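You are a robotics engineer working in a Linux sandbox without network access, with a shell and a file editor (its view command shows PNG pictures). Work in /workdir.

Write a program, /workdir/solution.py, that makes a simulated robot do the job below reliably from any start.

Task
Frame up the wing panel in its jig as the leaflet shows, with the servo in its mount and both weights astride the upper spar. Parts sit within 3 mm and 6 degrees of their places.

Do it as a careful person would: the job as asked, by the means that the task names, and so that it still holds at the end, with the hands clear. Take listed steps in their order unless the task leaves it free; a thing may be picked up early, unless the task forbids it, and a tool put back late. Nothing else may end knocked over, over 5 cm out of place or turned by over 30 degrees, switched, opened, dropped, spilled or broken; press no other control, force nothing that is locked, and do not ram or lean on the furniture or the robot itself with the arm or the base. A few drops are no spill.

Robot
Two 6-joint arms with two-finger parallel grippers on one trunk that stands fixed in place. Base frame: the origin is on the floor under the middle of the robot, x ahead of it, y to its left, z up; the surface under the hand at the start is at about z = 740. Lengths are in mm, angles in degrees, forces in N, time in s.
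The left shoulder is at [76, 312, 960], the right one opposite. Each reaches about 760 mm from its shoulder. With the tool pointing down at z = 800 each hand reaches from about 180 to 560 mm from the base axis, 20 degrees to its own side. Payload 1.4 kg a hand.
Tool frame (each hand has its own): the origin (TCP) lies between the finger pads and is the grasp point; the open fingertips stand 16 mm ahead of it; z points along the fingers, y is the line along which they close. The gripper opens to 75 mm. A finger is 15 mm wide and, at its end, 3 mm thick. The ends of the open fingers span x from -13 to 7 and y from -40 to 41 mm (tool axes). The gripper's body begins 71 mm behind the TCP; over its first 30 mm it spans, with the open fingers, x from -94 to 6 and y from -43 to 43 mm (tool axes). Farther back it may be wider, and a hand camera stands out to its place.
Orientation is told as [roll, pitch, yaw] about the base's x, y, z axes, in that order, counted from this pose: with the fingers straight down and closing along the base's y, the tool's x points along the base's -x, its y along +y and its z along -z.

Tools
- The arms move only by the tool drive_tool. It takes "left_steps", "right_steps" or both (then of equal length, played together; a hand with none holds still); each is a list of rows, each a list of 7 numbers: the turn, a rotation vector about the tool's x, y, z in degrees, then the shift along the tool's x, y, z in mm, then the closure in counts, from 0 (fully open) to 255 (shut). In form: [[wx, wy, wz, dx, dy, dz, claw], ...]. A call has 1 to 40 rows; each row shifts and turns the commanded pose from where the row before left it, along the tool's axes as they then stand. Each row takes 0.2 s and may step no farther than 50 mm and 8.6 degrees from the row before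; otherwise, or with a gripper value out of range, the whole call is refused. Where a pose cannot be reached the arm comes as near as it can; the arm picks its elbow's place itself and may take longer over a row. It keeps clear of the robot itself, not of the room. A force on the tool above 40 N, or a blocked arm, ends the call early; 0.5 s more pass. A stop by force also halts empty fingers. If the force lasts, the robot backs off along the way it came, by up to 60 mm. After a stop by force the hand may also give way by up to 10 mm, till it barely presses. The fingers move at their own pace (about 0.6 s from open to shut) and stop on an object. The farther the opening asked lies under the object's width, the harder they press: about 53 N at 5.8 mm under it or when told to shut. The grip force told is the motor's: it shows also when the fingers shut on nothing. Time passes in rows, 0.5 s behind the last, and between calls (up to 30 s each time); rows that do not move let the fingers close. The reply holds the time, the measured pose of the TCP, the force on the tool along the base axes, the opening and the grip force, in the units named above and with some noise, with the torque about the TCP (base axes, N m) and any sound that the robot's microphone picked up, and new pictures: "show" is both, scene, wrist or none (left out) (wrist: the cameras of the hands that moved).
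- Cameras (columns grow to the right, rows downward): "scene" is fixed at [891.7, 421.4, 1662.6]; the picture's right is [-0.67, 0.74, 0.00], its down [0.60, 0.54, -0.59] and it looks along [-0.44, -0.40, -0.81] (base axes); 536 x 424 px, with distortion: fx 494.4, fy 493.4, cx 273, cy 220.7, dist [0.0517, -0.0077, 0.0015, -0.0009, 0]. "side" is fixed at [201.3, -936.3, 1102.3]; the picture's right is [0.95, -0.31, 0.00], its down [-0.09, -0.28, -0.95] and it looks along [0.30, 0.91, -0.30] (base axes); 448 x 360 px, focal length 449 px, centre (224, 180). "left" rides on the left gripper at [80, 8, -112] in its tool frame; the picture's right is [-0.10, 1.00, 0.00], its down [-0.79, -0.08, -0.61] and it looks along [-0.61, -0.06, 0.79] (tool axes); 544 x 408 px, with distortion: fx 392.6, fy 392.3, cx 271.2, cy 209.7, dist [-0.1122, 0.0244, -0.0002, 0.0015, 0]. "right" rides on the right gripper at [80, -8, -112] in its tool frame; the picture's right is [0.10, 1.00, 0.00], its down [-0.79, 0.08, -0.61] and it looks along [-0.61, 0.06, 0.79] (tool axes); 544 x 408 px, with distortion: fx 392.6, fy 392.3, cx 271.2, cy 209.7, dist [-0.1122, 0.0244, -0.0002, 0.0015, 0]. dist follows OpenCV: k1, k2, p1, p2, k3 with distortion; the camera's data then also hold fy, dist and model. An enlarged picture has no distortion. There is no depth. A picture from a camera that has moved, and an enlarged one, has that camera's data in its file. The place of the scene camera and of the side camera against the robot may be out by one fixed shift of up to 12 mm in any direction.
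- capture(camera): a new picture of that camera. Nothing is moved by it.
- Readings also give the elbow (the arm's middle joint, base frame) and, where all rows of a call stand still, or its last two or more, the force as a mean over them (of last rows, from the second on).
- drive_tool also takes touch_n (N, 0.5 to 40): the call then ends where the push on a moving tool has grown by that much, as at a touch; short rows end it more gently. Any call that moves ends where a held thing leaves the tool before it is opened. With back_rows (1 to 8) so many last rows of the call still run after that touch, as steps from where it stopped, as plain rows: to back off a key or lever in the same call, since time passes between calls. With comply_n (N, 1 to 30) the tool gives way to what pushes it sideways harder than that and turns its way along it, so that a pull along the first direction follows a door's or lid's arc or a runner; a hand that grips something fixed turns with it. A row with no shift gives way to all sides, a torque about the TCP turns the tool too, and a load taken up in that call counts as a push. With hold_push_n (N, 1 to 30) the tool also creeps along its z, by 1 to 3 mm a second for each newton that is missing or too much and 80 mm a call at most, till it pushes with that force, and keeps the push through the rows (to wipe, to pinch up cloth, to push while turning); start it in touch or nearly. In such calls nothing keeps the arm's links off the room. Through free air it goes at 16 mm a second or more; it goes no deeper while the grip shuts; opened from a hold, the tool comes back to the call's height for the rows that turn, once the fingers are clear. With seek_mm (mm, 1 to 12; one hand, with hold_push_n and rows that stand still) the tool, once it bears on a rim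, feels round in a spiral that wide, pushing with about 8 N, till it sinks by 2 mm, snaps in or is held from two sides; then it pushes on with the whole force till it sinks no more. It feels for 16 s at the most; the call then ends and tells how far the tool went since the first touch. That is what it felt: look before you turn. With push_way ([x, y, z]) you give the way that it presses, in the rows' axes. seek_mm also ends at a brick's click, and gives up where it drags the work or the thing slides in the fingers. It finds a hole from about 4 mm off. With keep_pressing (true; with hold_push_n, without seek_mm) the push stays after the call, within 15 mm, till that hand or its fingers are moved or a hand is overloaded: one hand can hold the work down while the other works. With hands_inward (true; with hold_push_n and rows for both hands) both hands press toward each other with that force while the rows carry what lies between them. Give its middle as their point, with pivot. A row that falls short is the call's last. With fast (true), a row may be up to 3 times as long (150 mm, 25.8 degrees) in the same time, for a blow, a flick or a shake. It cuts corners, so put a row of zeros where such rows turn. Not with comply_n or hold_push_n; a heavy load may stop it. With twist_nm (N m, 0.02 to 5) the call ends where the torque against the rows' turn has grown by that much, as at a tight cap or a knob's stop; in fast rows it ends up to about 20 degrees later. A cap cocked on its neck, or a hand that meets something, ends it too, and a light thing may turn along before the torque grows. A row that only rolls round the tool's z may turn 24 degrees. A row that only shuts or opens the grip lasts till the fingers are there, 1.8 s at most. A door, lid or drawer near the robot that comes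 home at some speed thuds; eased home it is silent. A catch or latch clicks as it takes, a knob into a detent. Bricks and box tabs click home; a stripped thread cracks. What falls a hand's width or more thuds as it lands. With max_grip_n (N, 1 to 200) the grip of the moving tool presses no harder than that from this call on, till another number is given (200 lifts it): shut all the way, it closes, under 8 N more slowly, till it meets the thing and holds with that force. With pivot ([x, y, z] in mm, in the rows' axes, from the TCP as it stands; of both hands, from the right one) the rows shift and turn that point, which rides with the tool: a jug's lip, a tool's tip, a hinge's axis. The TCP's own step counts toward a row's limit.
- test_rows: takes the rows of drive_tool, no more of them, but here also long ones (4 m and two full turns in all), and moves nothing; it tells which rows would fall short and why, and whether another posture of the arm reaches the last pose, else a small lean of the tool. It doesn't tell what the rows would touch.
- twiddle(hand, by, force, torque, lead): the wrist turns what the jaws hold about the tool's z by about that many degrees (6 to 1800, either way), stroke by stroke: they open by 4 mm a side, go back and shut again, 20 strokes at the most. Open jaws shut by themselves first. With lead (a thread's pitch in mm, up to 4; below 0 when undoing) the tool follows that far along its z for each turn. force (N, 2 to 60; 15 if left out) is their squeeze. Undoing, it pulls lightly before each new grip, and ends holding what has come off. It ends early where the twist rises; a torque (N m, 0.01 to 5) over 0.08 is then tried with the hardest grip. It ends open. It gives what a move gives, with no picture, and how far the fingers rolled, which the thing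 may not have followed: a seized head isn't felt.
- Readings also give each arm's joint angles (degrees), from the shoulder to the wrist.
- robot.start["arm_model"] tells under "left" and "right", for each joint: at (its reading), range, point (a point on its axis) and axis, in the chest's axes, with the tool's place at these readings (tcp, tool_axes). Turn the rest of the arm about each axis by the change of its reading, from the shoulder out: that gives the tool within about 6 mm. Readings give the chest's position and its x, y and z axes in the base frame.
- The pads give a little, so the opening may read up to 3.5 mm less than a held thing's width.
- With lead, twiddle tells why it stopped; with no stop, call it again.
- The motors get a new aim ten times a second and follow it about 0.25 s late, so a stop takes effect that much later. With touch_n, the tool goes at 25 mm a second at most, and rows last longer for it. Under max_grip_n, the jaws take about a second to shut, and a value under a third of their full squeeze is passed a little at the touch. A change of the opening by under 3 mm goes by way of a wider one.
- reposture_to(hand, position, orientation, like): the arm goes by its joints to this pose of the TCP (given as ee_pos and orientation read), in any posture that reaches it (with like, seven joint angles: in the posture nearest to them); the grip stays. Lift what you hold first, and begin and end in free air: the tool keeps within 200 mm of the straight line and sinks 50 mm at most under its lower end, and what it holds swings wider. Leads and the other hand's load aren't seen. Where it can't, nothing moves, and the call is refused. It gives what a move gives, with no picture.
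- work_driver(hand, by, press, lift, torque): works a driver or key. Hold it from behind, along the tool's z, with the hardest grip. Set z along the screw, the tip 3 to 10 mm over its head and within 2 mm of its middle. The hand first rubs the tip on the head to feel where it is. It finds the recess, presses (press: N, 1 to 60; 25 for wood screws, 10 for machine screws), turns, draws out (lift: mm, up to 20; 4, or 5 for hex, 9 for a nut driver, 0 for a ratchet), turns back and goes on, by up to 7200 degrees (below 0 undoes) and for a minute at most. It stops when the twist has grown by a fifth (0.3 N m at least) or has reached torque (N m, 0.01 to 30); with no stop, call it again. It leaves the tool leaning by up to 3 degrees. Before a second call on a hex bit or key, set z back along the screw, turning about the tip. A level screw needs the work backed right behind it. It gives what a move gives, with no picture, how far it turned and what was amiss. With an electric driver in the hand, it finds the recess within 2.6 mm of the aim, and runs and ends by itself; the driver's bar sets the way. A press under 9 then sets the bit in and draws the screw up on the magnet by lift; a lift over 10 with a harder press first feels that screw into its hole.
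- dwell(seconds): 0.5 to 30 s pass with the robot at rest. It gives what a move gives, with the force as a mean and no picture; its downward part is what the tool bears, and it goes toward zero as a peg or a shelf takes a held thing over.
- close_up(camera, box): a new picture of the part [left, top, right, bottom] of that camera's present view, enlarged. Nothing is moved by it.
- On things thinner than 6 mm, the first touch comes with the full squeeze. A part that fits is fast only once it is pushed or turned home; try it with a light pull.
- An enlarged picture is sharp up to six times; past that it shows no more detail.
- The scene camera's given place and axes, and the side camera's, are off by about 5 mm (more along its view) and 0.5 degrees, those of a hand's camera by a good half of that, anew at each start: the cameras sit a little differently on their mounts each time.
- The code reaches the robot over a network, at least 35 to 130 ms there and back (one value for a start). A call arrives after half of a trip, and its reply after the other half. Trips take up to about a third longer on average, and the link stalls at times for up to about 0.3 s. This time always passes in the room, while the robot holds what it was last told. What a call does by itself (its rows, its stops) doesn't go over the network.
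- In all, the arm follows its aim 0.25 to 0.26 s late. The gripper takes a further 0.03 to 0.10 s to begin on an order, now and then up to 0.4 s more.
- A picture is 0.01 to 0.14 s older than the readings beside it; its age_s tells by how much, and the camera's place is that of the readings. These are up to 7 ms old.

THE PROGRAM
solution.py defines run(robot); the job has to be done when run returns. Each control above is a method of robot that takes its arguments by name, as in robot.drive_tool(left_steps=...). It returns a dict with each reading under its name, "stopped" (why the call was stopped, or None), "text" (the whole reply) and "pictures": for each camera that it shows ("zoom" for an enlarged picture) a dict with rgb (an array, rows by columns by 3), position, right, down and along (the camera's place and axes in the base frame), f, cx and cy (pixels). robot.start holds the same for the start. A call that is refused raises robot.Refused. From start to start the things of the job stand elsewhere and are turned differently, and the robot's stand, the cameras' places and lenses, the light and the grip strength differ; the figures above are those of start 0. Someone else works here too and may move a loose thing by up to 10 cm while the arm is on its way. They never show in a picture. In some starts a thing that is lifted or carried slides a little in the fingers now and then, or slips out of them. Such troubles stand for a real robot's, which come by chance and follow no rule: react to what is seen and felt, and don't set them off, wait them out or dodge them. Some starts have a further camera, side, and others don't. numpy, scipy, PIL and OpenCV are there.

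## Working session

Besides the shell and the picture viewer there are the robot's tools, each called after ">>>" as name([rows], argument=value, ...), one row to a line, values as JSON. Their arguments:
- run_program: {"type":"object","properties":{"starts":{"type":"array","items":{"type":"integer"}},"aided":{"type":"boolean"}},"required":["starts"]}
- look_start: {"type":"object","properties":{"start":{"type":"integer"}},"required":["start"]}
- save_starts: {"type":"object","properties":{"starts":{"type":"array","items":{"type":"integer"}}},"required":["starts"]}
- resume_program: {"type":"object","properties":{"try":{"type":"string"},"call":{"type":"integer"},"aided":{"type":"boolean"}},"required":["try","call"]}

Start 0 reads:
t: 0.0
left_ee_pos: [253.3, 477.4, 972.1]
left_orientation: [0.7, 0.5, 0.1]
left_ft_force: [-0.1, 0.2, -0.7]
left_torque: [-0.01, -0.03, 0.02]
left_gripper_width: 75.0
left_grip_force: 0.1
left_joint angles: [-36.3, 5.3, 0.0, 101.0, 73.7, 90.8, -36.2]
left_elbow: [95.5, 328.6, 1218.8]
right_ee_pos: [307.7, -127.9, 972.5]
right_orientation: [0.5, 0.0, 0.3]
right_ft_force: [0.3, -0.1, 0.1]
right_torque: [-0.02, 0.02, -0.04]
right_gripper_width: 74.9
right_grip_force: 0.1
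right_joint angles: [30.4, 14.3, 0.0, 90.0, 75.4, 89.6, 30.1]
right_elbow: [133.9, -255.9, 1219.6]
chest position: [-0.0, 0.0, 960.0]
chest axes: [[1.0, 0.0004, 0.0], [-0.0004, 1.0, 0.0], [0.0, 0.0, 1.0]]
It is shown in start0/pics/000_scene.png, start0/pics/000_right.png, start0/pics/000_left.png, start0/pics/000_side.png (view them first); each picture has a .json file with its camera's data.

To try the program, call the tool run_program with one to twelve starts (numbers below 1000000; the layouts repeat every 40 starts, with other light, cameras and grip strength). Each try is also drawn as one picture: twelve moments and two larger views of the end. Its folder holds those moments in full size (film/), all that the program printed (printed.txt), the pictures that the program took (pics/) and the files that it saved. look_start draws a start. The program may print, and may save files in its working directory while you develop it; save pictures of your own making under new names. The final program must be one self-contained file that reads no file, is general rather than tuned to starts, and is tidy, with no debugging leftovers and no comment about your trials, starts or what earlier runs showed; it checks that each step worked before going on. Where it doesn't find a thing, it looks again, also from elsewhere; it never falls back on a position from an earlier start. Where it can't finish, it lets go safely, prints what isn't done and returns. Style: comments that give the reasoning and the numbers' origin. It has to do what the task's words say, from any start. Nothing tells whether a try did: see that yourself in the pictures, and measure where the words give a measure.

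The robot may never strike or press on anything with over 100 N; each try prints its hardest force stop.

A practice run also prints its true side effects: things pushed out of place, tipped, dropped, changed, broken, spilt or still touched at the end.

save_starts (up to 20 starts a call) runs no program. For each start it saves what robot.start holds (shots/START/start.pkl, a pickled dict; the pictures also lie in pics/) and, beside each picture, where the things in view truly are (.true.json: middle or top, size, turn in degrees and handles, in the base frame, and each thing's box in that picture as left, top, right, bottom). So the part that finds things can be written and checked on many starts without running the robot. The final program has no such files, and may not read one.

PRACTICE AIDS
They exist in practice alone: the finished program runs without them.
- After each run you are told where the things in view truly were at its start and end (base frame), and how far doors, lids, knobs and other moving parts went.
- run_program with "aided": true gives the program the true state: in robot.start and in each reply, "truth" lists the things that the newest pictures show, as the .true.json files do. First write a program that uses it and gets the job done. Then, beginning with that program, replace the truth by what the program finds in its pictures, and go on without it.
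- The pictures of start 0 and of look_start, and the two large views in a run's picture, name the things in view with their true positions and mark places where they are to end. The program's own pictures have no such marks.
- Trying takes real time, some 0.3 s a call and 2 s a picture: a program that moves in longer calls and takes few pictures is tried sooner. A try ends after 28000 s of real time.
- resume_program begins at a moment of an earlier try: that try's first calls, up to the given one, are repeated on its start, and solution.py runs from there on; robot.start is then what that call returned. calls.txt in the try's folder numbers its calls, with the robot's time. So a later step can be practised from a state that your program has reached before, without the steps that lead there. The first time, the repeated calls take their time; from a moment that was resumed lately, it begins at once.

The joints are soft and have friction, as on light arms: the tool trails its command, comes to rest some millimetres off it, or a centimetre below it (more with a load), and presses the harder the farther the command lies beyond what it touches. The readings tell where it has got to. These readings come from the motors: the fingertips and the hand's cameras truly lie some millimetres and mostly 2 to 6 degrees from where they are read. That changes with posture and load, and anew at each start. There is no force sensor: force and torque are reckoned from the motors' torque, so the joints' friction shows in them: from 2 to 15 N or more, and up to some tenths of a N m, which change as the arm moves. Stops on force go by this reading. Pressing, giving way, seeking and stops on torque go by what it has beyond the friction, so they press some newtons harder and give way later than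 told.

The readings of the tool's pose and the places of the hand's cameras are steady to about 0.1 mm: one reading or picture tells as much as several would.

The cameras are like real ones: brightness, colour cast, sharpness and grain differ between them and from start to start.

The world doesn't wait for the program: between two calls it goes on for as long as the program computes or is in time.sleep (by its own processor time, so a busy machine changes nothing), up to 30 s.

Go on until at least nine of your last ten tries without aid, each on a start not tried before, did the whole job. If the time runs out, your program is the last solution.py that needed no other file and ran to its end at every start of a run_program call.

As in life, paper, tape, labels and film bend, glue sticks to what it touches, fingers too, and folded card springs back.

```bash
cd /workdir; ls -laR . | head -50; for f in start0/pics/*.json; do echo $f; cat $f; echo; done; nproc; free -g; python3 -V
```

```text
.:
total 16
drwxr-xr-x  4 agent agent 4096 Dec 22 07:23 .
drwxr-xr-x 22 root  root  4096 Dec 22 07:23 ..
drwxr-xr-x  2 agent agent 4096 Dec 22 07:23 pics
drwxr-xr-x  3 agent agent 4096 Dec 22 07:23 start0

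./pics:
total 8
drwxr-xr-x 2 agent agent 4096 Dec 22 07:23 .
drwxr-xr-x 4 agent agent 4096 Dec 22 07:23 ..

./start0:
total 12
drwxr-xr-x 3 agent agent 4096 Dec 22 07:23 .
drwxr-xr-x 4 agent agent 4096 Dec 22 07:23 ..
drwxr-xr-x 2 agent agent 4096 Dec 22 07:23 pics

./start0/pics:
total 1172
drwxr-xr-x 2 agent agent   4096 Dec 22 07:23 .
drwxr-xr-x 3 agent agent   4096 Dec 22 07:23 ..
-rw-r--r-- 1 agent agent    276 Jan  1  1970 000_left.json
-rw-r--r-- 1 agent agent 265609 Jan  1  1970 000_left.png
-rw-r--r-- 1 agent agent    275 Jan  1  1970 000_right.json
-rw-r--r-- 1 agent agent 299706 Jan  1  1970 000_right.png
-rw-r--r-- 1 agent agent    275 Jan  1  1970 000_scene.json
-rw-r--r-- 1 agent agent 346061 Jan  1  1970 000_scene.png
-rw-r--r-- 1 agent agent    196 Jan  1  1970 000_side.json
-rw-r--r-- 1 agent agent 256801 Jan  1  1970 000_side.png
start0/pics/000_left.json
{"position": [173.4, 484.4, 1085.3], "right": [0.0941, 0.9955, 0.0109], "down": [0.7935, -0.0817, 0.6031], "along": [0.6013, -0.0481, -0.7975], "f": 392.6, "cx": 271.2, "cy": 209.7, "fy": 392.3, "dist": [-0.1122, 0.0244, -0.0002, 0.0015, 0], "model": "radial", "age_s": 0.018}
start0/pics/000_right.json
{"position": [227.4, -137.1, 1084.3], "right": [-0.1033, 0.9947, 0.0079], "down": [0.7876, 0.0768, 0.6113], "along": [0.6075, 0.0694, -0.7913], "f": 392.6, "cx": 271.2, "cy": 209.7, "fy": 392.3, "dist": [-0.1122, 0.0244, -0.0002, 0.0015, 0], "model": "radial", "age_s": 0.03}
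start0/pics/000_scene.json
{"position": [891.7, 421.4, 1662.6], "right": [-0.6677, 0.7444, 0.0], "down": [0.5996, 0.5379, -0.5926], "along": [-0.4411, -0.3957, -0.8055], "f": 494.4, "cx": 273.0, "cy": 220.7, "fy": 493.4, "dist": [0.0517, -0.0077, 0.0015, -0.0009, 0], "model": "radial", "age_s": 0.092}
start0/pics/000_side.json
{"position": [201.3, -936.3, 1102.3], "right": [0.9493, -0.3145, 0.0], "down": [-0.0941, -0.284, -0.9542], "along": [0.3001, 0.9058, -0.2991], "f": 449.4, "cx": 224.0, "cy": 180.0, "age_s": 0.063}
2
               total        used        free      shared  buff/cache   available
Mem:               3           0           3           0           0           3
Swap:              0           0           0
Python 3.13.15
```

View /workdir/start0/pics/000_scene.png

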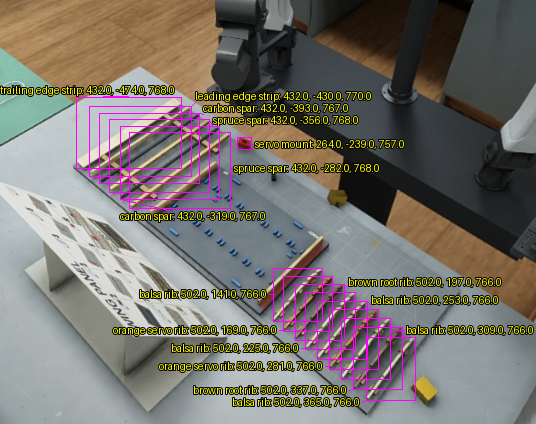

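View /workdir/start0/pics/000_right.png

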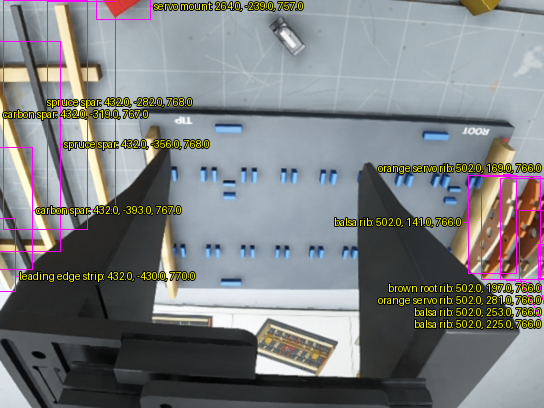

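View /workdir/start0/pics/000_left.png

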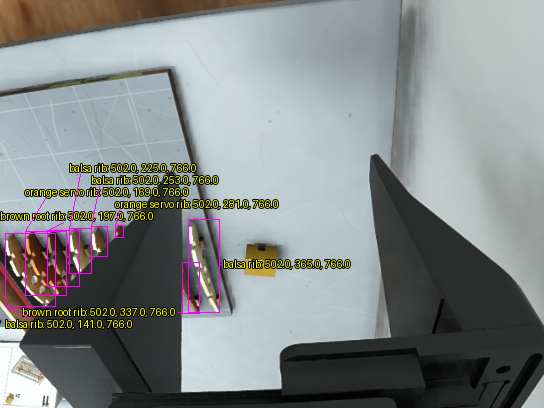

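View /workdir/start0/pics/000_side.png

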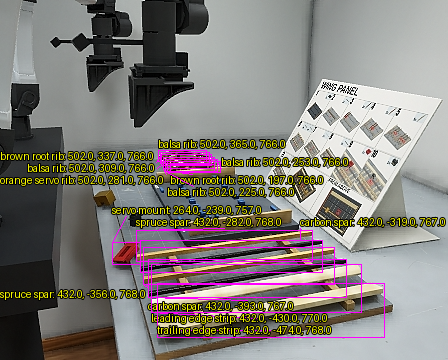

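>>> save_starts(starts=[0,1,2,3,4,5,6,7,8,9,10,11,12,13,14,15,16,17,18,19])

```text
shots/0: start.pkl, pics/000_scene.true.json, pics/000_right.true.json, pics/000_left.true.json, pics/000_side.true.json
shots/1: start.pkl, pics/000_scene.true.json, pics/000_right.true.json, pics/000_left.true.json, pics/000_side.true.json
shots/2: start.pkl, pics/000_scene.true.json, pics/000_right.true.json, pics/000_left.true.json, pics/000_side.true.json
shots/3: start.pkl, pics/000_scene.true.json, pics/000_right.true.json, pics/000_left.true.json, pics/000_side.true.json
shots/4: start.pkl, pics/000_scene.true.json, pics/000_right.true.json, pics/000_left.true.json, pics/000_side.true.json
shots/5: start.pkl, pics/000_scene.true.json, pics/000_right.true.json, pics/000_left.true.json, pics/000_side.true.json
shots/6: start.pkl, pics/000_scene.true.json, pics/000_right.true.json, pics/000_left.true.json, pics/000_side.true.json
shots/7: start.pkl, pics/000_scene.true.json, pics/000_right.true.json, pics/000_left.true.json, pics/000_side.true.json
shots/8: start.pkl, pics/000_scene.true.json, pics/000_right.true.json, pics/000_left.true.json, pics/000_side.true.json
shots/9: start.pkl, pics/000_scene.true.json, pics/000_right.true.json, pics/000_left.true.json, pics/000_side.true.json
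shots/10: start.pkl, pics/000_scene.true.json, pics/000_right.true.json, pics/000_left.true.json, pics/000_side.true.json
shots/11: start.pkl, pics/000_scene.true.json, pics/000_right.true.json, pics/000_left.true.json, pics/000_side.true.json
shots/12: start.pkl, pics/000_scene.true.json, pics/000_right.true.json, pics/000_left.true.json, pics/000_side.true.json
shots/13: start.pkl, pics/000_scene.true.json, pics/000_right.true.json, pics/000_left.true.json, pics/000_side.true.json
shots/14: start.pkl, pics/000_scene.true.json, pics/000_right.true.json, pics/000_left.true.json, pics/000_side.true.json
shots/15: start.pkl, pics/000_scene.true.json, pics/000_right.true.json, pics/000_left.true.json, pics/000_side.true.json
shots/16: start.pkl, pics/000_scene.true.json, pics/000_right.true.json, pics/000_left.true.json, pics/000_side.true.json
shots/17: start.pkl, pics/000_scene.true.json, pics/000_right.true.json, pics/000_left.true.json, pics/000_side.true.json
shots/18: start.pkl, pics/000_scene.true.json, pics/000_right.true.json, pics/000_left.true.json, pics/000_side.true.json
shots/19: start.pkl, pics/000_scene.true.json, pics/000_right.true.json, pics/000_left.true.json, pics/000_side.true.json
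```

```bash
cd /workdir; ls -R shots | head -40; python3 -c "
import json
for c in ['scene']:
    import glob
    for f in glob.glob('shots/0/pics/*%s*true.json'%c):
        print(f)
        d=json.load(open(f))
        print(json.dumps(d,indent=None)[:8000])
"
```

```text
shots:
0
1
10
11
12
13
14
15
16
17
18
19
2
3
4
5
6
7
8
9

shots/0:
pics
start.pkl

shots/0/pics:
000_left.json
000_left.png
000_left.true.json
000_right.json
000_right.png
000_right.true.json
000_scene.json
000_scene.png
000_scene.true.json
000_side.json
000_side.png
000_side.true.json

shots/0/pics/000_scene.true.json
{"time_s": 0.0, "things": [{"name": "brown root rib", "centre": [502.0, 197.0, 766.0], "size": [4.0, 150.0, 28.0], "yaw": -90.0, "tilt": 0, "foot_top_z": [752.0, 780.0], "box": [295, 284, 344, 340]}, {"name": "brown root rib", "centre": [502.0, 337.0, 766.0], "size": [4.0, 150.0, 28.0], "yaw": -90.0, "tilt": 0, "foot_top_z": [752.0, 780.0], "box": [353, 327, 402, 389]}, {"name": "balsa rib", "centre": [502.0, 365.0, 766.0], "size": [4.0, 150.0, 28.0], "yaw": -90.0, "tilt": 0, "foot_top_z": [752.0, 780.0], "box": [366, 337, 415, 400]}, {"name": "balsa rib", "centre": [502.0, 141.0, 766.0], "size": [4.0, 150.0, 28.0], "yaw": -90.0, "tilt": 0, "foot_top_z": [752.0, 780.0], "box": [273, 268, 322, 321]}, {"name": "orange servo rib", "centre": [502.0, 281.0, 766.0], "size": [4.0, 150.0, 28.0], "yaw": -90.0, "tilt": 0, "foot_top_z": [752.0, 780.0], "box": [329, 309, 378, 369]}, {"name": "orange servo rib", "centre": [502.0, 169.0, 766.0], "size": [4.0, 150.0, 28.0], "yaw": -90.0, "tilt": 0, "foot_top_z": [752.0, 780.0], "box": [283, 276, 332, 331]}, {"name": "balsa rib", "centre": [502.0, 253.0, 766.0], "size": [4.0, 150.0, 28.0], "yaw": -90.0, "tilt": 0, "foot_top_z": [752.0, 780.0], "box":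 [317, 301, 367, 359]}, {"name": "balsa rib", "centre": [502.0, 309.0, 766.0], "size": [4.0, 150.0, 28.0], "yaw": -90.0, "tilt": 0, "foot_top_z": [752.0, 780.0], "box": [341, 318, 390, 379]}, {"name": "balsa rib", "centre": [502.0, 225.0, 766.0], "size": [4.0, 150.0, 28.0], "yaw": -90.0, "tilt": 0, "foot_top_z": [752.0, 780.0], "box": [305, 292, 355, 349]}, {"name": "spruce spar", "centre": [432.0, -282.0, 768.0], "size": [312.0, 8.0, 8.0], "yaw": 0.0, "tilt": 0, "foot_top_z": [764.0, 772.0], "box": [129, 132, 230, 208]}, {"name": "spruce spar", "centre": [432.0, -356.0, 768.0], "size": [312.0, 8.0, 8.0], "yaw": 0.0, "tilt": 0, "foot_top_z": [764.0, 772.0], "box": [109, 119, 209, 192]}, {"name": "carbon spar", "centre": [432.0, -319.0, 767.0], "size": [312.0, 6.0, 6.0], "yaw": 0.0, "tilt": 0, "foot_top_z": [764.0, 770.0], "box": [120, 126, 219, 199]}, {"name": "carbon spar", "centre": [432.0, -393.0, 767.0], "size": [312.0, 6.0, 6.0], "yaw": 0.0, "tilt": 0, "foot_top_z": [764.0, 770.0], "box": [99, 113, 199, 183]}, {"name": "leading edge strip", "centre": [432.0, -430.0, 770.0], "size": [312.0, 12.0, 13.0], "yaw": 0.0, "tilt": 0, "foot_top_z": [764.0, 777.0], "box": [89, 106, 191, 176]}, {"name": "trailing edge strip", "centre": [432.0, -474.0, 768.0], "size": [312.0, 26.0, 8.0], "yaw": 0.0, "tilt": 0, "foot_top_z": [764.0, 772.0], "box": [76, 97, 181, 168]}, {"name": "servo mount", "centre": [264.0, -239.0, 757.0], "size": [42.0, 32.0, 11.0], "yaw": 40.0, "tilt": 32, "foot_top_z": [738.0, 775.0], "box": [237, 137, 251, 149]}]}
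```

```bash
cd /workdir; python3 -c "
import json,glob,pickle
d=pickle.load(open('shots/0/start.pkl','rb'))
for k,v in d.items():
    if k=='pictures':
        for c,p in v.items(): print(c,{a:(b if a!='rgb' else b.shape) for a,b in p.items()})
    else: print(k,':',v)
for s in range(20):
    seen={}
    for f in glob.glob('shots/%d/pics/*true.json'%s):
        for t in json.load(open(f))['things']:
            seen[(t['name'],tuple(t['centre']))]=t
    print('--',s)
    if s<6:
      for k,t in sorted(seen.items(),key=lambda kv:kv[0][1][1]): print('  ',t['name'],t['centre'],t['size'],t['yaw'],t['tilt'],t['foot_top_z'],[ (a,t[a]) for a in t if a not in ('name','centre','size','yaw','tilt','foot_top_z','box')])
"
```

```text
stopped : None
text : t: 0.0
left_ee_pos: [253.3, 477.4, 972.1]
left_orientation: [0.7, 0.5, 0.1]
left_ft_force: [-0.1, 0.2, -0.7]
left_torque: [-0.01, -0.03, 0.02]
left_gripper_width: 75.0
left_grip_force: 0.1
left_joint angles: [-36.3, 5.3, 0.0, 101.0, 73.7, 90.8, -36.2]
left_elbow: [95.5, 328.6, 1218.8]
right_ee_pos: [307.7, -127.9, 972.5]
right_orientation: [0.5, 0.0, 0.3]
right_ft_force: [0.3, -0.1, 0.1]
right_torque: [-0.02, 0.02, -0.04]
right_gripper_width: 74.9
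right_grip_force: 0.1
right_joint angles: [30.4, 14.3, 0.0, 90.0, 75.4, 89.6, 30.1]
right_elbow: [133.9, -255.9, 1219.6]
chest position: [-0.0, 0.0, 960.0]
chest axes: [[1.0, 0.0004, 0.0], [-0.0004, 1.0, 0.0], [0.0, 0.0, 1.0]]
t : 0.0
left_ee_pos : [253.3, 477.4, 972.1]
left_orientation : [0.7, 0.5, 0.1]
left_ft_force : [-0.1, 0.2, -0.7]
left_torque : [-0.01, -0.03, 0.02]
left_gripper_width : 75.0
left_grip_force : 0.1
left_joint angles : [-36.3, 5.3, 0.0, 101.0, 73.7, 90.8, -36.2]
left_elbow : [95.5, 328.6, 1218.8]
right_ee_pos : [307.7, -127.9, 972.5]
right_orientation : [0.5, 0.0, 0.3]
right_ft_force : [0.3, -0.1, 0.1]
right_torque : [-0.02, 0.02, -0.04]
right_gripper_width : 74.9
right_grip_force : 0.1
right_joint angles : [30.4, 14.3, 0.0, 90.0, 75.4, 89.6, 30.1]
right_elbow : [133.9, -255.9, 1219.6]
chest position : [-0.0, 0.0, 960.0]
chest axes : [[1.0, 0.0004, 0.0], [-0.0004, 1.0, 0.0], [0.0, 0.0, 1.0]]
scene {'position': array([ 891.7,  421.4, 1662.6]), 'right': array([-0.6677,  0.7444,  0.    ]), 'down': array([ 0.5996,  0.5379, -0.5926]), 'along': array([-0.4411, -0.3957, -0.8055]), 'f': 494.4, 'cx': 273.0, 'cy': 220.7, 'fy': 493.4, 'dist': array([ 0.0517, -0.0077,  0.0015, -0.0009,  0.    ]), 'model': 'radial', 'age_s': 0.092, 'rgb': (424, 536, 3)}
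right {'position': array([ 227.4, -137.1, 1084.3]), 'right': array([-0.1033,  0.9947,  0.0079]), 'down': array([0.7876, 0.0768, 0.6113]), 'along': array([ 0.6075,  0.0694, -0.7913]), 'f': 392.6, 'cx': 271.2, 'cy': 209.7, 'fy': 392.3, 'dist': array([-0.1122,  0.0244, -0.0002,  0.0015,  0.    ]), 'model': 'radial', 'age_s': 0.03, 'rgb': (408, 544, 3)}
left {'position': array([ 173.4,  484.4, 1085.3]), 'right': array([0.0941, 0.9955, 0.0109]), 'down': array([ 0.7935, -0.0817,  0.6031]), 'along': array([ 0.6013, -0.0481, -0.7975]), 'f': 392.6, 'cx': 271.2, 'cy': 209.7, 'fy': 392.3, 'dist': array([-0.1122,  0.0244, -0.0002,  0.0015,  0.    ]), 'model': 'radial', 'age_s': 0.018, 'rgb': (408, 544, 3)}
side {'position': array([ 201.3, -936.3, 1102.3]), 'right': array([ 0.9493, -0.3145,  0.    ]), 'down': array([-0.0941, -0.284 , -0.9542]), 'along': array([ 0.3001,  0.9058, -0.2991]), 'f': 449.4, 'cx': 224.0, 'cy': 180.0, 'age_s': 0.063, 'rgb': (360, 448, 3)}
arm_model : {'left': {'at': [-36.27, 5.29, 0.0, 100.96, 73.71, 90.85, -36.16], 'range': [[-148.0, 173.0], [-88.0, 118.0], [0.0, 0.0], [2.0, 175.0], [-88.0, 88.0], [2.0, 178.0], [-118.0, 118.0]], 'point': [[60.0, 300.0, -40.9], [76.1, 311.8, 0.0], [76.1, 311.8, 0.0], [95.7, 326.2, 262.9], [298.9, 475.3, 251.9], [330.8, 498.7, 177.9], [298.7, 475.8, 142.6]], 'axis': [[0.0, 0.0, -1.0], [-0.5916, 0.8063, 0.0], [0.0, 0.0, 0.0], [-0.5916, 0.8063, 0.0], [-0.5916, 0.8063, 0.0], [0.8063, 0.5916, 0.0007], [0.0082, -0.0123, 0.9999]], 'slides': [False, False, False, False, False, False, False], 'tcp': [253.6, 477.3, 12.0], 'tool_axes': [[-1.0, -0.0019, 0.0082], [-0.0018, 0.9999, 0.0124], [-0.0082, 0.0123, -0.9999]]}, 'right': {'at': [30.37, 14.32, 0.0, 90.04, 75.39, 89.61, 30.13], 'range': [[-148.0, 173.0], [-88.0, 118.0], [0.0, 0.0], [2.0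, 175.0], [-88.0, 88.0], [2.0, 178.0], [-118.0, 118.0]], 'point': [[60.0, -300.0, -40.9], [77.2, -289.9, 0.0], [77.2, -289.9, 0.0], [133.6, -256.9, 255.8], [351.2, -129.3, 253.1], [385.6, -109.2, 179.3], [351.5, -128.9, 143.8]], 'axis': [[0.0, 0.0, 1.0], [-0.5055, 0.8628, 0.0], [0.0, 0.0, 0.0], [-0.5055, 0.8628, 0.0], [-0.5055, 0.8628, 0.0], [-0.8628, -0.5055, -0.0043], [0.0003, 0.008, -1.0]], 'slides': [False, False, False, False, False, False, False], 'tcp': [307.6, -128.1, 12.8], 'tool_axes': [[-1.0, -0.0041, -0.0003], [-0.0041, 1.0, 0.008], [0.0003, 0.008, -1.0]]}}
-- 0
   trailing edge strip [432.0, -474.0, 768.0] [312.0, 26.0, 8.0] 0.0 0 [764.0, 772.0] []
   leading edge strip [432.0, -430.0, 770.0] [312.0, 12.0, 13.0] 0.0 0 [764.0, 777.0] []
   carbon spar [432.0, -393.0, 767.0] [312.0, 6.0, 6.0] 0.0 0 [764.0, 770.0] []
   spruce spar [432.0, -356.0, 768.0] [312.0, 8.0, 8.0] 0.0 0 [764.0, 772.0] []
   carbon spar [432.0, -319.0, 767.0] [312.0, 6.0, 6.0] 0.0 0 [764.0, 770.0] []
   spruce spar [432.0, -282.0, 768.0] [312.0, 8.0, 8.0] 0.0 0 [764.0, 772.0] []
   servo mount [264.0, -239.0, 757.0] [42.0, 32.0, 11.0] 40.0 32 [738.0, 775.0] []
   balsa rib [502.0, 141.0, 766.0] [4.0, 150.0, 28.0] -90.0 0 [752.0, 780.0] []
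   orange servo rib [502.0, 169.0, 766.0] [4.0, 150.0, 28.0] -90.0 0 [752.0, 780.0] []
   brown root rib [502.0, 197.0, 766.0] [4.0, 150.0, 28.0] -90.0 0 [752.0, 780.0] []
   balsa rib [502.0, 225.0, 766.0] [4.0, 150.0, 28.0] -90.0 0 [752.0, 780.0] []
   balsa rib [502.0, 253.0, 766.0] [4.0, 150.0, 28.0] -90.0 0 [752.0, 780.0] []
   orange servo rib [502.0, 281.0, 766.0] [4.0, 150.0, 28.0] -90.0 0 [752.0, 780.0] []
   balsa rib [502.0, 309.0, 766.0] [4.0, 150.0, 28.0] -90.0 0 [752.0, 780.0] []
   brown root rib [502.0, 337.0, 766.0] [4.0, 150.0, 28.0] -90.0 0 [752.0, 780.0] []
   balsa rib [502.0, 365.0, 766.0] [4.0, 150.0, 28.0] -90.0 0 [752.0, 780.0] []
-- 1
   leading edge strip [546.0, -612.0, 746.0] [312.0, 12.0, 13.0] 13.0 0 [740.0, 753.0] []
   trailing edge strip [432.0, -524.0, 768.0] [312.0, 26.0, 8.0] 0.0 0 [764.0, 772.0] []
   carbon spar [432.0, -443.0, 767.0] [312.0, 6.0, 6.0] 0.0 0 [764.0, 770.0] []
   spruce spar [432.0, -406.0, 768.0] [312.0, 8.0, 8.0] 0.0 0 [764.0, 772.0] []
   carbon spar [432.0, -369.0, 767.0] [312.0, 6.0, 6.0] 0.0 0 [764.0, 770.0] []
   spruce spar [432.0, -332.0, 768.0] [312.0, 8.0, 8.0] 0.0 0 [764.0, 772.0] []
   balsa rib [502.0, 91.0, 766.0] [4.0, 150.0, 28.0] -90.0 0 [752.0, 780.0] []
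   orange servo rib [502.0, 119.0, 766.0] [4.0, 150.0, 28.0] -90.0 0 [752.0, 780.0] []
   brown root rib [502.0, 147.0, 766.0] [4.0, 150.0, 28.0] -90.0 0 [752.0, 780.0] []
   balsa rib [502.0, 175.0, 766.0] [4.0, 150.0, 28.0] -90.0 0 [752.0, 780.0] []
   balsa rib [502.0, 203.0, 766.0] [4.0, 150.0, 28.0] -90.0 0 [752.0, 780.0] []
   orange servo rib [502.0, 231.0, 766.0] [4.0, 150.0, 28.0] -90.0 0 [752.0, 780.0] []
   servo mount [330.0, 234.0, 757.0] [42.0, 32.0, 11.0] 68.0 0 [752.0, 763.0] []
   balsa rib [502.0, 259.0, 766.0] [4.0, 150.0, 28.0] -90.0 0 [752.0, 780.0] []
   brown root rib [502.0, 287.0, 766.0] [4.0, 150.0, 28.0] -90.0 0 [752.0, 780.0] []
   balsa rib [502.0, 315.0, 766.0] [4.0, 150.0, 28.0] -90.0 0 [752.0, 780.0] []
-- 2
   trailing edge strip [432.0, -574.0, 768.0] [312.0, 26.0, 8.0] 0.0 0 [764.0, 772.0] []
   leading edge strip [432.0, -530.0, 770.0] [312.0, 12.0, 13.0] 0.0 0 [764.0, 777.0] []
   carbon spar [432.0, -493.0, 767.0] [312.0, 6.0, 6.0] 0.0 0 [764.0, 770.0] []
   spruce spar [432.0, -456.0, 768.0] [312.0, 8.0, 8.0] 0.0 0 [764.0, 772.0] []
   carbon spar [432.0, -419.0, 767.0] [312.0, 6.0, 6.0] 0.0 0 [764.0, 770.0] []
   spruce spar [432.0, -382.0, 768.0] [312.0, 8.0, 8.0] 0.0 0 [764.0, 772.0] []
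   servo mount [288.0, -66.0, 757.0] [42.0, 32.0, 11.0] 142.0 0 [752.0, 763.0] []
   balsa rib [502.0, 41.0, 766.0] [4.0, 150.0, 28.0] -90.0 0 [752.0, 780.0] []
   orange servo rib [502.0, 69.0, 766.0] [4.0, 150.0, 28.0] -90.0 0 [752.0, 780.0] []
   brown root rib [502.0, 97.0, 766.0] [4.0, 150.0, 28.0] -90.0 0 [752.0, 780.0] []
   balsa rib [502.0, 125.0, 766.0] [4.0, 150.0, 28.0] -90.0 0 [752.0, 780.0] []
   balsa rib [502.0, 153.0, 766.0] [4.0, 150.0, 28.0] -90.0 0 [752.0, 780.0] []
   orange servo rib [502.0, 181.0, 766.0] [4.0, 150.0, 28.0] -90.0 0 [752.0, 780.0] []
   balsa rib [502.0, 209.0, 766.0] [4.0, 150.0, 28.0] -90.0 0 [752.0, 780.0] []
   brown root rib [502.0, 237.0, 766.0] [4.0, 150.0, 28.0] -90.0 0 [752.0, 780.0] []
   balsa rib [502.0, 265.0, 766.0] [4.0, 150.0, 28.0] -90.0 0 [752.0, 780.0] []
-- 3
   leading edge strip [476.0, -612.0, 746.0] [312.0, 12.0, 13.0] 167.0 0 [740.0, 753.0] []
   trailing edge strip [482.0, -524.0, 768.0] [312.0, 26.0, 8.0] 0.0 0 [764.0, 772.0] []
   carbon spar [482.0, -443.0, 767.0] [312.0, 6.0, 6.0] 0.0 0 [764.0, 770.0] []
   spruce spar [482.0, -406.0, 768.0] [312.0, 8.0, 8.0] 0.0 0 [764.0, 772.0] []
   carbon spar [482.0, -369.0, 767.0] [312.0, 6.0, 6.0] 0.0 0 [764.0, 770.0] []
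   spruce spar [482.0, -332.0, 768.0] [312.0, 8.0, 8.0] 0.0 0 [764.0, 772.0] []
   servo mount [326.0, -140.0, 757.0] [42.0, 32.0, 11.0] -122.0 0 [752.0, 763.0] []
   balsa rib [552.0, 91.0, 766.0] [4.0, 150.0, 28.0] -90.0 0 [752.0, 780.0] []
   orange servo rib [552.0, 119.0, 766.0] [4.0, 150.0, 28.0] -90.0 0 [752.0, 780.0] []
   brown root rib [552.0, 147.0, 766.0] [4.0, 150.0, 28.0] -90.0 0 [752.0, 780.0] []
   balsa rib [552.0, 175.0, 766.0] [4.0, 150.0, 28.0] -90.0 0 [752.0, 780.0] []
   balsa rib [552.0, 203.0, 766.0] [4.0, 150.0, 28.0] -90.0 0 [752.0, 780.0] []
   orange servo rib [552.0, 231.0, 766.0] [4.0, 150.0, 28.0] -90.0 0 [752.0, 780.0] []
   balsa rib [552.0, 259.0, 766.0] [4.0, 150.0, 28.0] -90.0 0 [752.0, 780.0] []
   brown root rib [552.0, 287.0, 766.0] [4.0, 150.0, 28.0] -90.0 0 [752.0, 780.0] []
   balsa rib [552.0, 315.0, 766.0] [4.0, 150.0, 28.0] -90.0 0 [752.0, 780.0] []
-- 4
   trailing edge strip [482.0, -524.0, 768.0] [312.0, 26.0, 8.0] 0.0 0 [764.0, 772.0] []
   leading edge strip [482.0, -480.0, 770.0] [312.0, 12.0, 13.0] 0.0 0 [764.0, 777.0] []
   carbon spar [482.0, -443.0, 767.0] [312.0, 6.0, 6.0] 0.0 0 [764.0, 770.0] []
   spruce spar [482.0, -406.0, 768.0] [312.0, 8.0, 8.0] 0.0 0 [764.0, 772.0] []
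   carbon spar [482.0, -369.0, 767.0] [312.0, 6.0, 6.0] 0.0 0 [764.0, 770.0] []
   spruce spar [482.0, -332.0, 768.0] [312.0, 8.0, 8.0] 0.0 0 [764.0, 772.0] []
   servo mount [312.0, -92.0, 756.0] [42.0, 32.0, 11.0] -112.0 30 [739.0, 772.0] []
   balsa rib [552.0, 91.0, 766.0] [4.0, 150.0, 28.0] -90.0 0 [752.0, 780.0] []
   orange servo rib [552.0, 119.0, 766.0] [4.0, 150.0, 28.0] -90.0 0 [752.0, 780.0] []
   brown root rib [552.0, 147.0, 766.0] [4.0, 150.0, 28.0] -90.0 0 [752.0, 780.0] []
   balsa rib [552.0, 175.0, 766.0] [4.0, 150.0, 28.0] -90.0 0 [752.0, 780.0] []
   balsa rib [552.0, 203.0, 766.0] [4.0, 150.0, 28.0] -90.0 0 [752.0, 780.0] []
   orange servo rib [552.0, 231.0, 766.0] [4.0, 150.0, 28.0] -90.0 0 [752.0, 780.0] []
   balsa rib [552.0, 259.0, 766.0] [4.0, 150.0, 28.0] -90.0 0 [752.0, 780.0] []
   brown root rib [552.0, 287.0, 766.0] [4.0, 150.0, 28.0] -90.0 0 [752.0, 780.0] []
   balsa rib [552.0, 315.0, 766.0] [4.0, 150.0, 28.0] -90.0 0 [752.0, 780.0] []
-- 5
   leading edge strip [472.0, -693.0, 746.0] [312.0, 12.0, 13.0] -7.0 0 [740.0, 753.0] []
   trailing edge strip [432.0, -574.0, 768.0] [312.0, 26.0, 8.0] 0.0 0 [764.0, 772.0] []
   carbon spar [432.0, -493.0, 767.0] [312.0, 6.0, 6.0] 0.0 0 [764.0, 770.0] []
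   spruce spar [432.0, -456.0, 768.0] [312.0, 8.0, 8.0] 0.0 0 [764.0, 772.0] []
   carbon spar [432.0, -419.0, 767.0] [312.0, 6.0, 6.0] 0.0 0 [764.0, 770.0] []
   spruce spar [432.0, -382.0, 768.0] [312.0, 8.0, 8.0] 0.0 0 [764.0, 772.0] []
   servo mount [268.0, -56.0, 757.0] [42.0, 32.0, 11.0] -66.0 0 [752.0, 763.0] []
   balsa rib [502.0, 41.0, 766.0] [4.0, 150.0, 28.0] -90.0 0 [752.0, 780.0] []
   orange servo rib [502.0, 69.0, 766.0] [4.0, 150.0, 28.0] -90.0 0 [752.0, 780.0] []
   brown root rib [502.0, 97.0, 766.0] [4.0, 150.0, 28.0] -90.0 0 [752.0, 780.0] []
   balsa rib [502.0, 125.0, 766.0] [4.0, 150.0, 28.0] -90.0 0 [752.0, 780.0] []
   balsa rib [502.0, 153.0, 766.0] [4.0, 150.0, 28.0] -90.0 0 [752.0, 780.0] []
   orange servo rib [502.0, 181.0, 766.0] [4.0, 150.0, 28.0] -90.0 0 [752.0, 780.0] []
   balsa rib [502.0, 209.0, 766.0] [4.0, 150.0, 28.0] -90.0 0 [752.0, 780.0] []
   brown root rib [502.0, 237.0, 766.0] [4.0, 150.0, 28.0] -90.0 0 [752.0, 780.0] []
   balsa rib [502.0, 265.0, 766.0] [4.0, 150.0, 28.0] -90.0 0 [752.0, 780.0] []
-- 6
-- 7
-- 8
-- 9
-- 10
-- 11
-- 12
-- 13
-- 14
-- 15
-- 16
-- 17
-- 18
-- 19
```

```bash
cd /workdir; python3 -c "
from PIL import Image
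for n,ss in enumerate([range(0,6),range(6,12),range(12,18)]):
    W=Image.new('RGB',(536*3,424*2))
    for i,s in enumerate(ss):
        W.paste(Image.open('shots/%d/pics/000_scene.png'%s),(536*(i%3),424*(i//3)))
    W.save('pics/scenes%d.png'%n)
"
```

```text
(no output)
```

View /workdir/pics/scenes0.png

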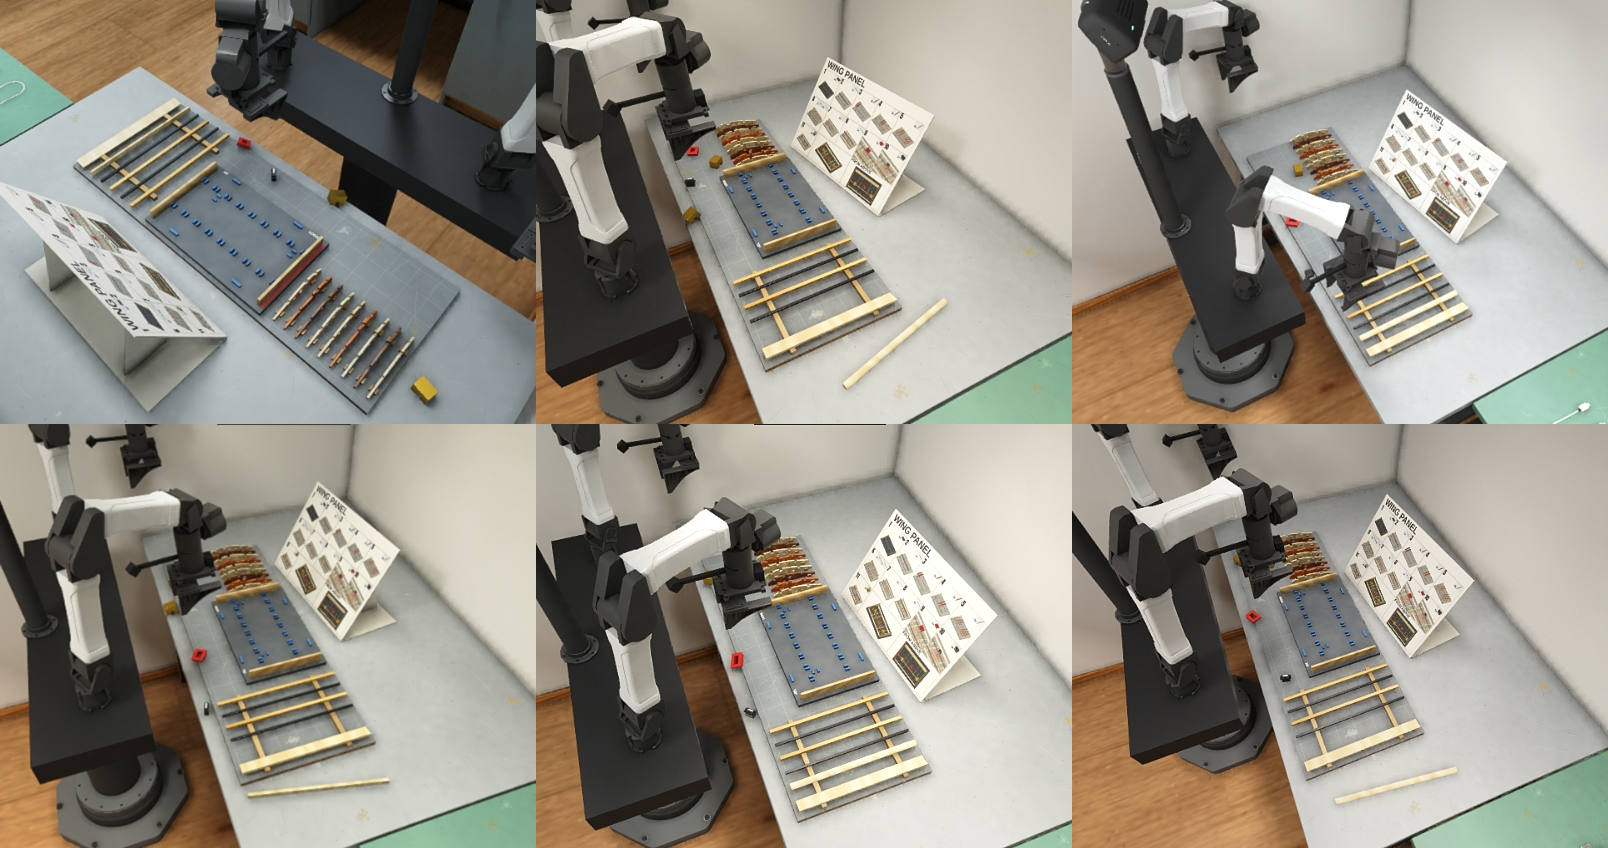

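```bash
cd /workdir; cat > solution.py <<'E'
import numpy as np
def run(robot):
    print(robot.start.keys())
    print(robot.start.get('truth'))
    r=robot.close_up(camera='scene',box=[250,50,410,220])
    print(r['text']); print({k:(v if k!='rgb' else v.shape) for k,v in r['pictures']['zoom'].items()})
    for b in ([275,55,355,125],[325,80,405,150],[250,110,330,180],[300,140,380,215]):
        r=robot.close_up(camera='scene',box=b)
E
```

```text
(no output)
```

>>> run_program(starts=[1], aided=true)

```text
start 1: the program ran to its end; ended at 0 s after 5 calls; force stops 0; side effects: none; picture: runs/002_start1/film.png
truly, at the start (base frame, mm): brown root rib middle [502.0, 147.0, 766.0], turned -90.0 degrees; brown root rib middle [502.0, 287.0, 766.0], turned -90.0 degrees; balsa rib middle [502.0, 315.0, 766.0], turned -90.0 degrees; balsa rib middle [502.0, 91.0, 766.0], turned -90.0 degrees; orange servo rib middle [502.0, 231.0, 766.0], turned -90.0 degrees; orange servo rib middle [502.0, 119.0, 766.0], turned -90.0 degrees; balsa rib middle [502.0, 203.0, 766.0], turned -90.0 degrees; balsa rib middle [502.0, 259.0, 766.0], turned -90.0 degrees; balsa rib middle [502.0, 175.0, 766.0], turned -90.0 degrees; spruce spar middle [432.0, -332.0, 768.0], turned 0.0 degrees; spruce spar middle [432.0, -406.0, 768.0], turned 0.0 degrees; carbon spar middle [432.0, -369.0, 767.0], turned 0.0 degrees; carbon spar middle [432.0, -443.0, 767.0], turned 0.0 degrees; leading edge strip middle [546.0, -612.0, 746.0], turned 13.0 degrees; trailing edge strip middle [432.0, -524.0, 768.0], turned 0.0 degrees; servo mount middle [330.0, 234.0, 757.0], turned 68.0 degrees
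truly, at the end (base frame, mm): brown root rib middle [502.0, 147.0, 766.0], turned -90.0 degrees; brown root rib middle [502.0, 287.0, 766.0], turned -90.0 degrees; balsa rib middle [502.0, 315.0, 766.0], turned -90.0 degrees; balsa rib middle [502.0, 91.0, 766.0], turned -90.0 degrees; orange servo rib middle [502.0, 231.0, 766.0], turned -90.0 degrees; orange servo rib middle [502.0, 119.0, 766.0], turned -90.0 degrees; balsa rib middle [502.0, 203.0, 766.0], turned -90.0 degrees; balsa rib middle [502.0, 259.0, 766.0], turned -90.0 degrees; balsa rib middle [502.0, 175.0, 766.0], turned -90.0 degrees; spruce spar middle [432.0, -332.0, 768.0], turned 0.0 degrees; spruce spar middle [432.0, -406.0, 768.0], turned 0.0 degrees; carbon spar middle [432.0, -369.0, 767.0], turned 0.0 degrees; carbon spar middle [432.0, -443.0, 767.0], turned 0.0 degrees; leading edge strip middle [546.0, -612.0, 746.0], turned 13.0 degrees; trailing edge strip middle [432.0, -524.0, 768.0], turned 0.0 degrees; servo mount middle [330.0, 234.0, 757.0], turned 68.0 degrees
.0, 150.0, 28.0], 'yaw': -90.0, 'tilt': 0, 'foot_top_z': [752.0, 780.0]}, {'name': 'brown root rib', 'centre': [502.0, 287.0, 766.0], 'size': [4.0, 150.0, 28.0], 'yaw': -90.0, 'tilt': 0, 'foot_top_z': [752.0, 780.0]}, {'name': 'balsa rib', 'centre': [502.0, 315.0, 766.0], 'size': [4.0, 150.0, 28.0], 'yaw': -90.0, 'tilt': 0, 'foot_top_z': [752.0, 780.0]}, {'name': 'balsa rib', 'centre': [502.0, 91.0, 766.0], 'size': [4.0, 150.0, 28.0], 'yaw': -90.0, 'tilt': 0, 'foot_top_z': [752.0, 780.0]}, {'name': 'orange servo rib', 'centre': [502.0, 231.0, 766.0], 'size': [4.0, 150.0, 28.0], 'yaw': -90.0, 'tilt': 0, 'foot_top_z': [752.0, 780.0]}, {'name': 'orange servo rib', 'centre': [502.0, 119.0, 766.0], 'size': [4.0, 150.0, 28.0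], 'yaw': -90.0, 'tilt': 0, 'foot_top_z': [752.0, 780.0]}, {'name': 'balsa rib', 'centre': [502.0, 203.0, 766.0], 'size': [4.0, 150.0, 28.0], 'yaw': -90.0, 'tilt': 0, 'foot_top_z': [752.0, 780.0]}, {'name': 'balsa rib', 'centre': [502.0, 259.0, 766.0], 'size': [4.0, 150.0, 28.0], 'yaw': -90.0, 'tilt': 0, 'foot_top_z': [752.0, 780.0]}, {'name': 'balsa rib', 'centre': [502.0, 175.0, 766.0], 'size': [4.0, 150.0, 28.0], 'yaw': -90.0, 'tilt': 0, 'foot_top_z': [752.0, 780.0]}, {'name': 'spruce spar', 'centre': [432.0, -332.0, 768.0], 'size': [312.0, 8.0, 8.0], 'yaw': 0.0, 'tilt': 0, 'foot_top_z': [764.0, 772.0]}, {'name': 'spruce spar', 'centre': [432.0, -406.0, 768.0], 'size': [312.0, 8.0, 8.0], 'yaw': 0.0, 'tilt': 0, 'foot_top_z': [764.0, 772.0]}, {'name': 'carbon spar', 'centre': [432.0, -369.0, 767.0], 'size': [312.0, 6.0, 6.0], 'yaw': 0.0, 'tilt': 0, 'foot_top_z': [764.0, 770.0]}, {'name': 'carbon spar', 'centre': [432.0, -443.0, 767.0], 'size': [312.0, 6.0, 6.0], 'yaw': 0.0, 'tilt': 0, 'foot_top_z': [764.0, 770.0]}, {'name': 'leading edge strip', 'centre': [546.0, -612.0, 746.0], 'size': [312.0, 12.0, 13.0], 'yaw': 13.0, 'tilt': 0, 'foot_top_z': [740.0, 753.0]}, {'name': 'trailing edge strip', 'centre': [432.0, -524.0, 768.0], 'size': [312.0, 26.0, 8.0], 'yaw': 0.0, 'tilt': 0, 'foot_top_z': [764.0, 772.0]}, {'name': 'servo mount', 'centre': [330.0, 234.0, 757.0], 'size': [42.0, 32.0, 11.0], 'yaw': 68.0, 'tilt': 0, 'foot_top_z': [752.0, 763.0]}]
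2.49 times; it has an f, cx and cy of its own
{'position': array([ 184.9, -922.7, 1562.4]), 'right': array([ 0.8996, -0.4368,  0.    ]), 'down': array([-0.3085, -0.6353, -0.708 ]), 'along': array([ 0.3093,  0.6369, -0.7062]), 'f': 1032.6, 'cx': 127.0, 'cy': 422.7, 'age_s': 0.059, 'rgb': (421, 536, 3)}
```

```bash
cd /workdir; ls -R runs | head -60; cat runs/002_start1/calls.txt; head -c 600 runs/002_start1/printed.txt
```

```text
runs:
002_start1

runs/002_start1:
calls.txt
film
film.png
pics
printed.txt
solution.py

runs/002_start1/film:
00_0s.png
01_0s.png
02_0s.png
03_0s.png
04_0s.png
05_0s.png
06_0s.png
07_0s.png
08_0s.png
09_0s.png
10_0s.png
11_0s.png

runs/002_start1/pics:
000_left.json
000_left.png
000_right.json
000_right.png
000_scene.json
000_scene.png
000_side.json
000_side.png
001_zoom.json
001_zoom.png
002_zoom.json
002_zoom.png
003_zoom.json
003_zoom.png
004_zoom.json
004_zoom.png
005_zoom.json
005_zoom.png
1 0.1 s close_up
2 0.1 s close_up
3 0.2 s close_up
4 0.3 s close_up
5 0.4 s close_up
dict_keys(['stopped', 'text', 't', 'left_ee_pos', 'left_orientation', 'left_ft_force', 'left_torque', 'left_gripper_width', 'left_grip_force', 'left_joint angles', 'left_elbow', 'right_ee_pos', 'right_orientation', 'right_ft_force', 'right_torque', 'right_gripper_width', 'right_grip_force', 'right_joint angles', 'right_elbow', 'chest position', 'chest axes', 'truth', 'pictures', 'arm_model'])
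[{'name': 'brown root rib', 'centre': [502.0, 147.0, 766.0], 'size': [4.0, 150.0, 28.0], 'yaw': -90.0, 'tilt': 0, 'foot_top_z': [752.0, 780.0]}, {'name': 'brown root rib', 'centre': [502.0, 287.0, 766.0],
```

View /workdir/runs/002_start1/film.png

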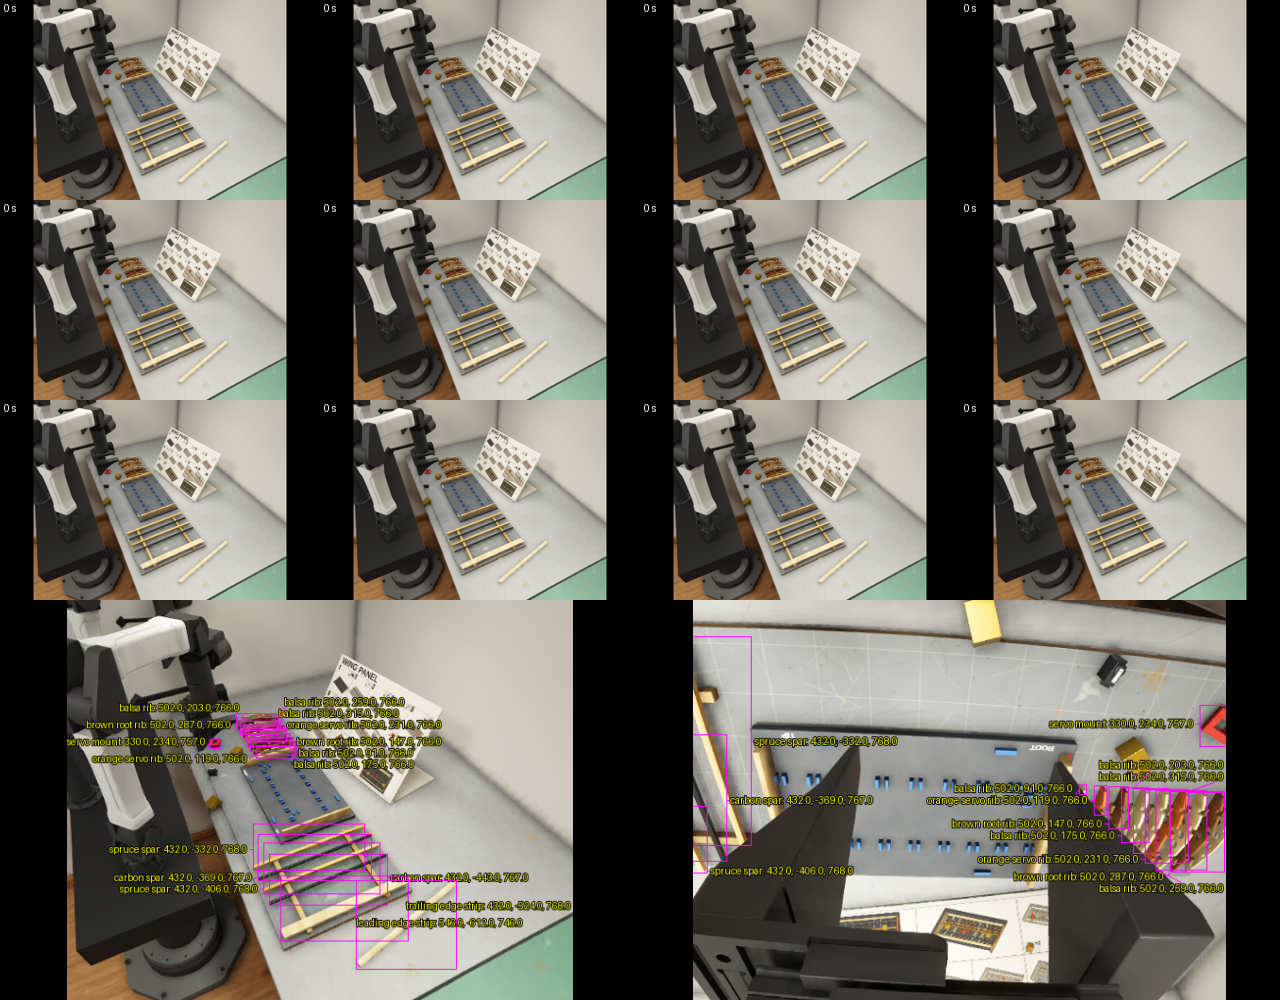

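```bash
cd /workdir; cat > mont.py <<'E'
import sys
from PIL import Image
def mont(out,files,cols=2,scale=1.0):
    ims=[Image.open(f).convert('RGB') for f in files]
    ims=[i.resize((int(i.width*scale),int(i.height*scale)),Image.LANCZOS) for i in ims]
    w=max(i.width for i in ims);h=max(i.height for i in ims)
    W=Image.new('RGB',(w*cols,h*((len(ims)+cols-1)//cols)))
    for k,i in enumerate(ims): W.paste(i,(w*(k%cols),h*(k//cols)))
    W.save(out)
if __name__=='__main__':
    mont(sys.argv[1],sys.argv[4:],int(sys.argv[2]),float(sys.argv[3]))
E
python3 mont.py pics/m.png 2 1.4 runs/002_start1/pics/00[2-5]_zoom.png
```

```text
(no output)
```

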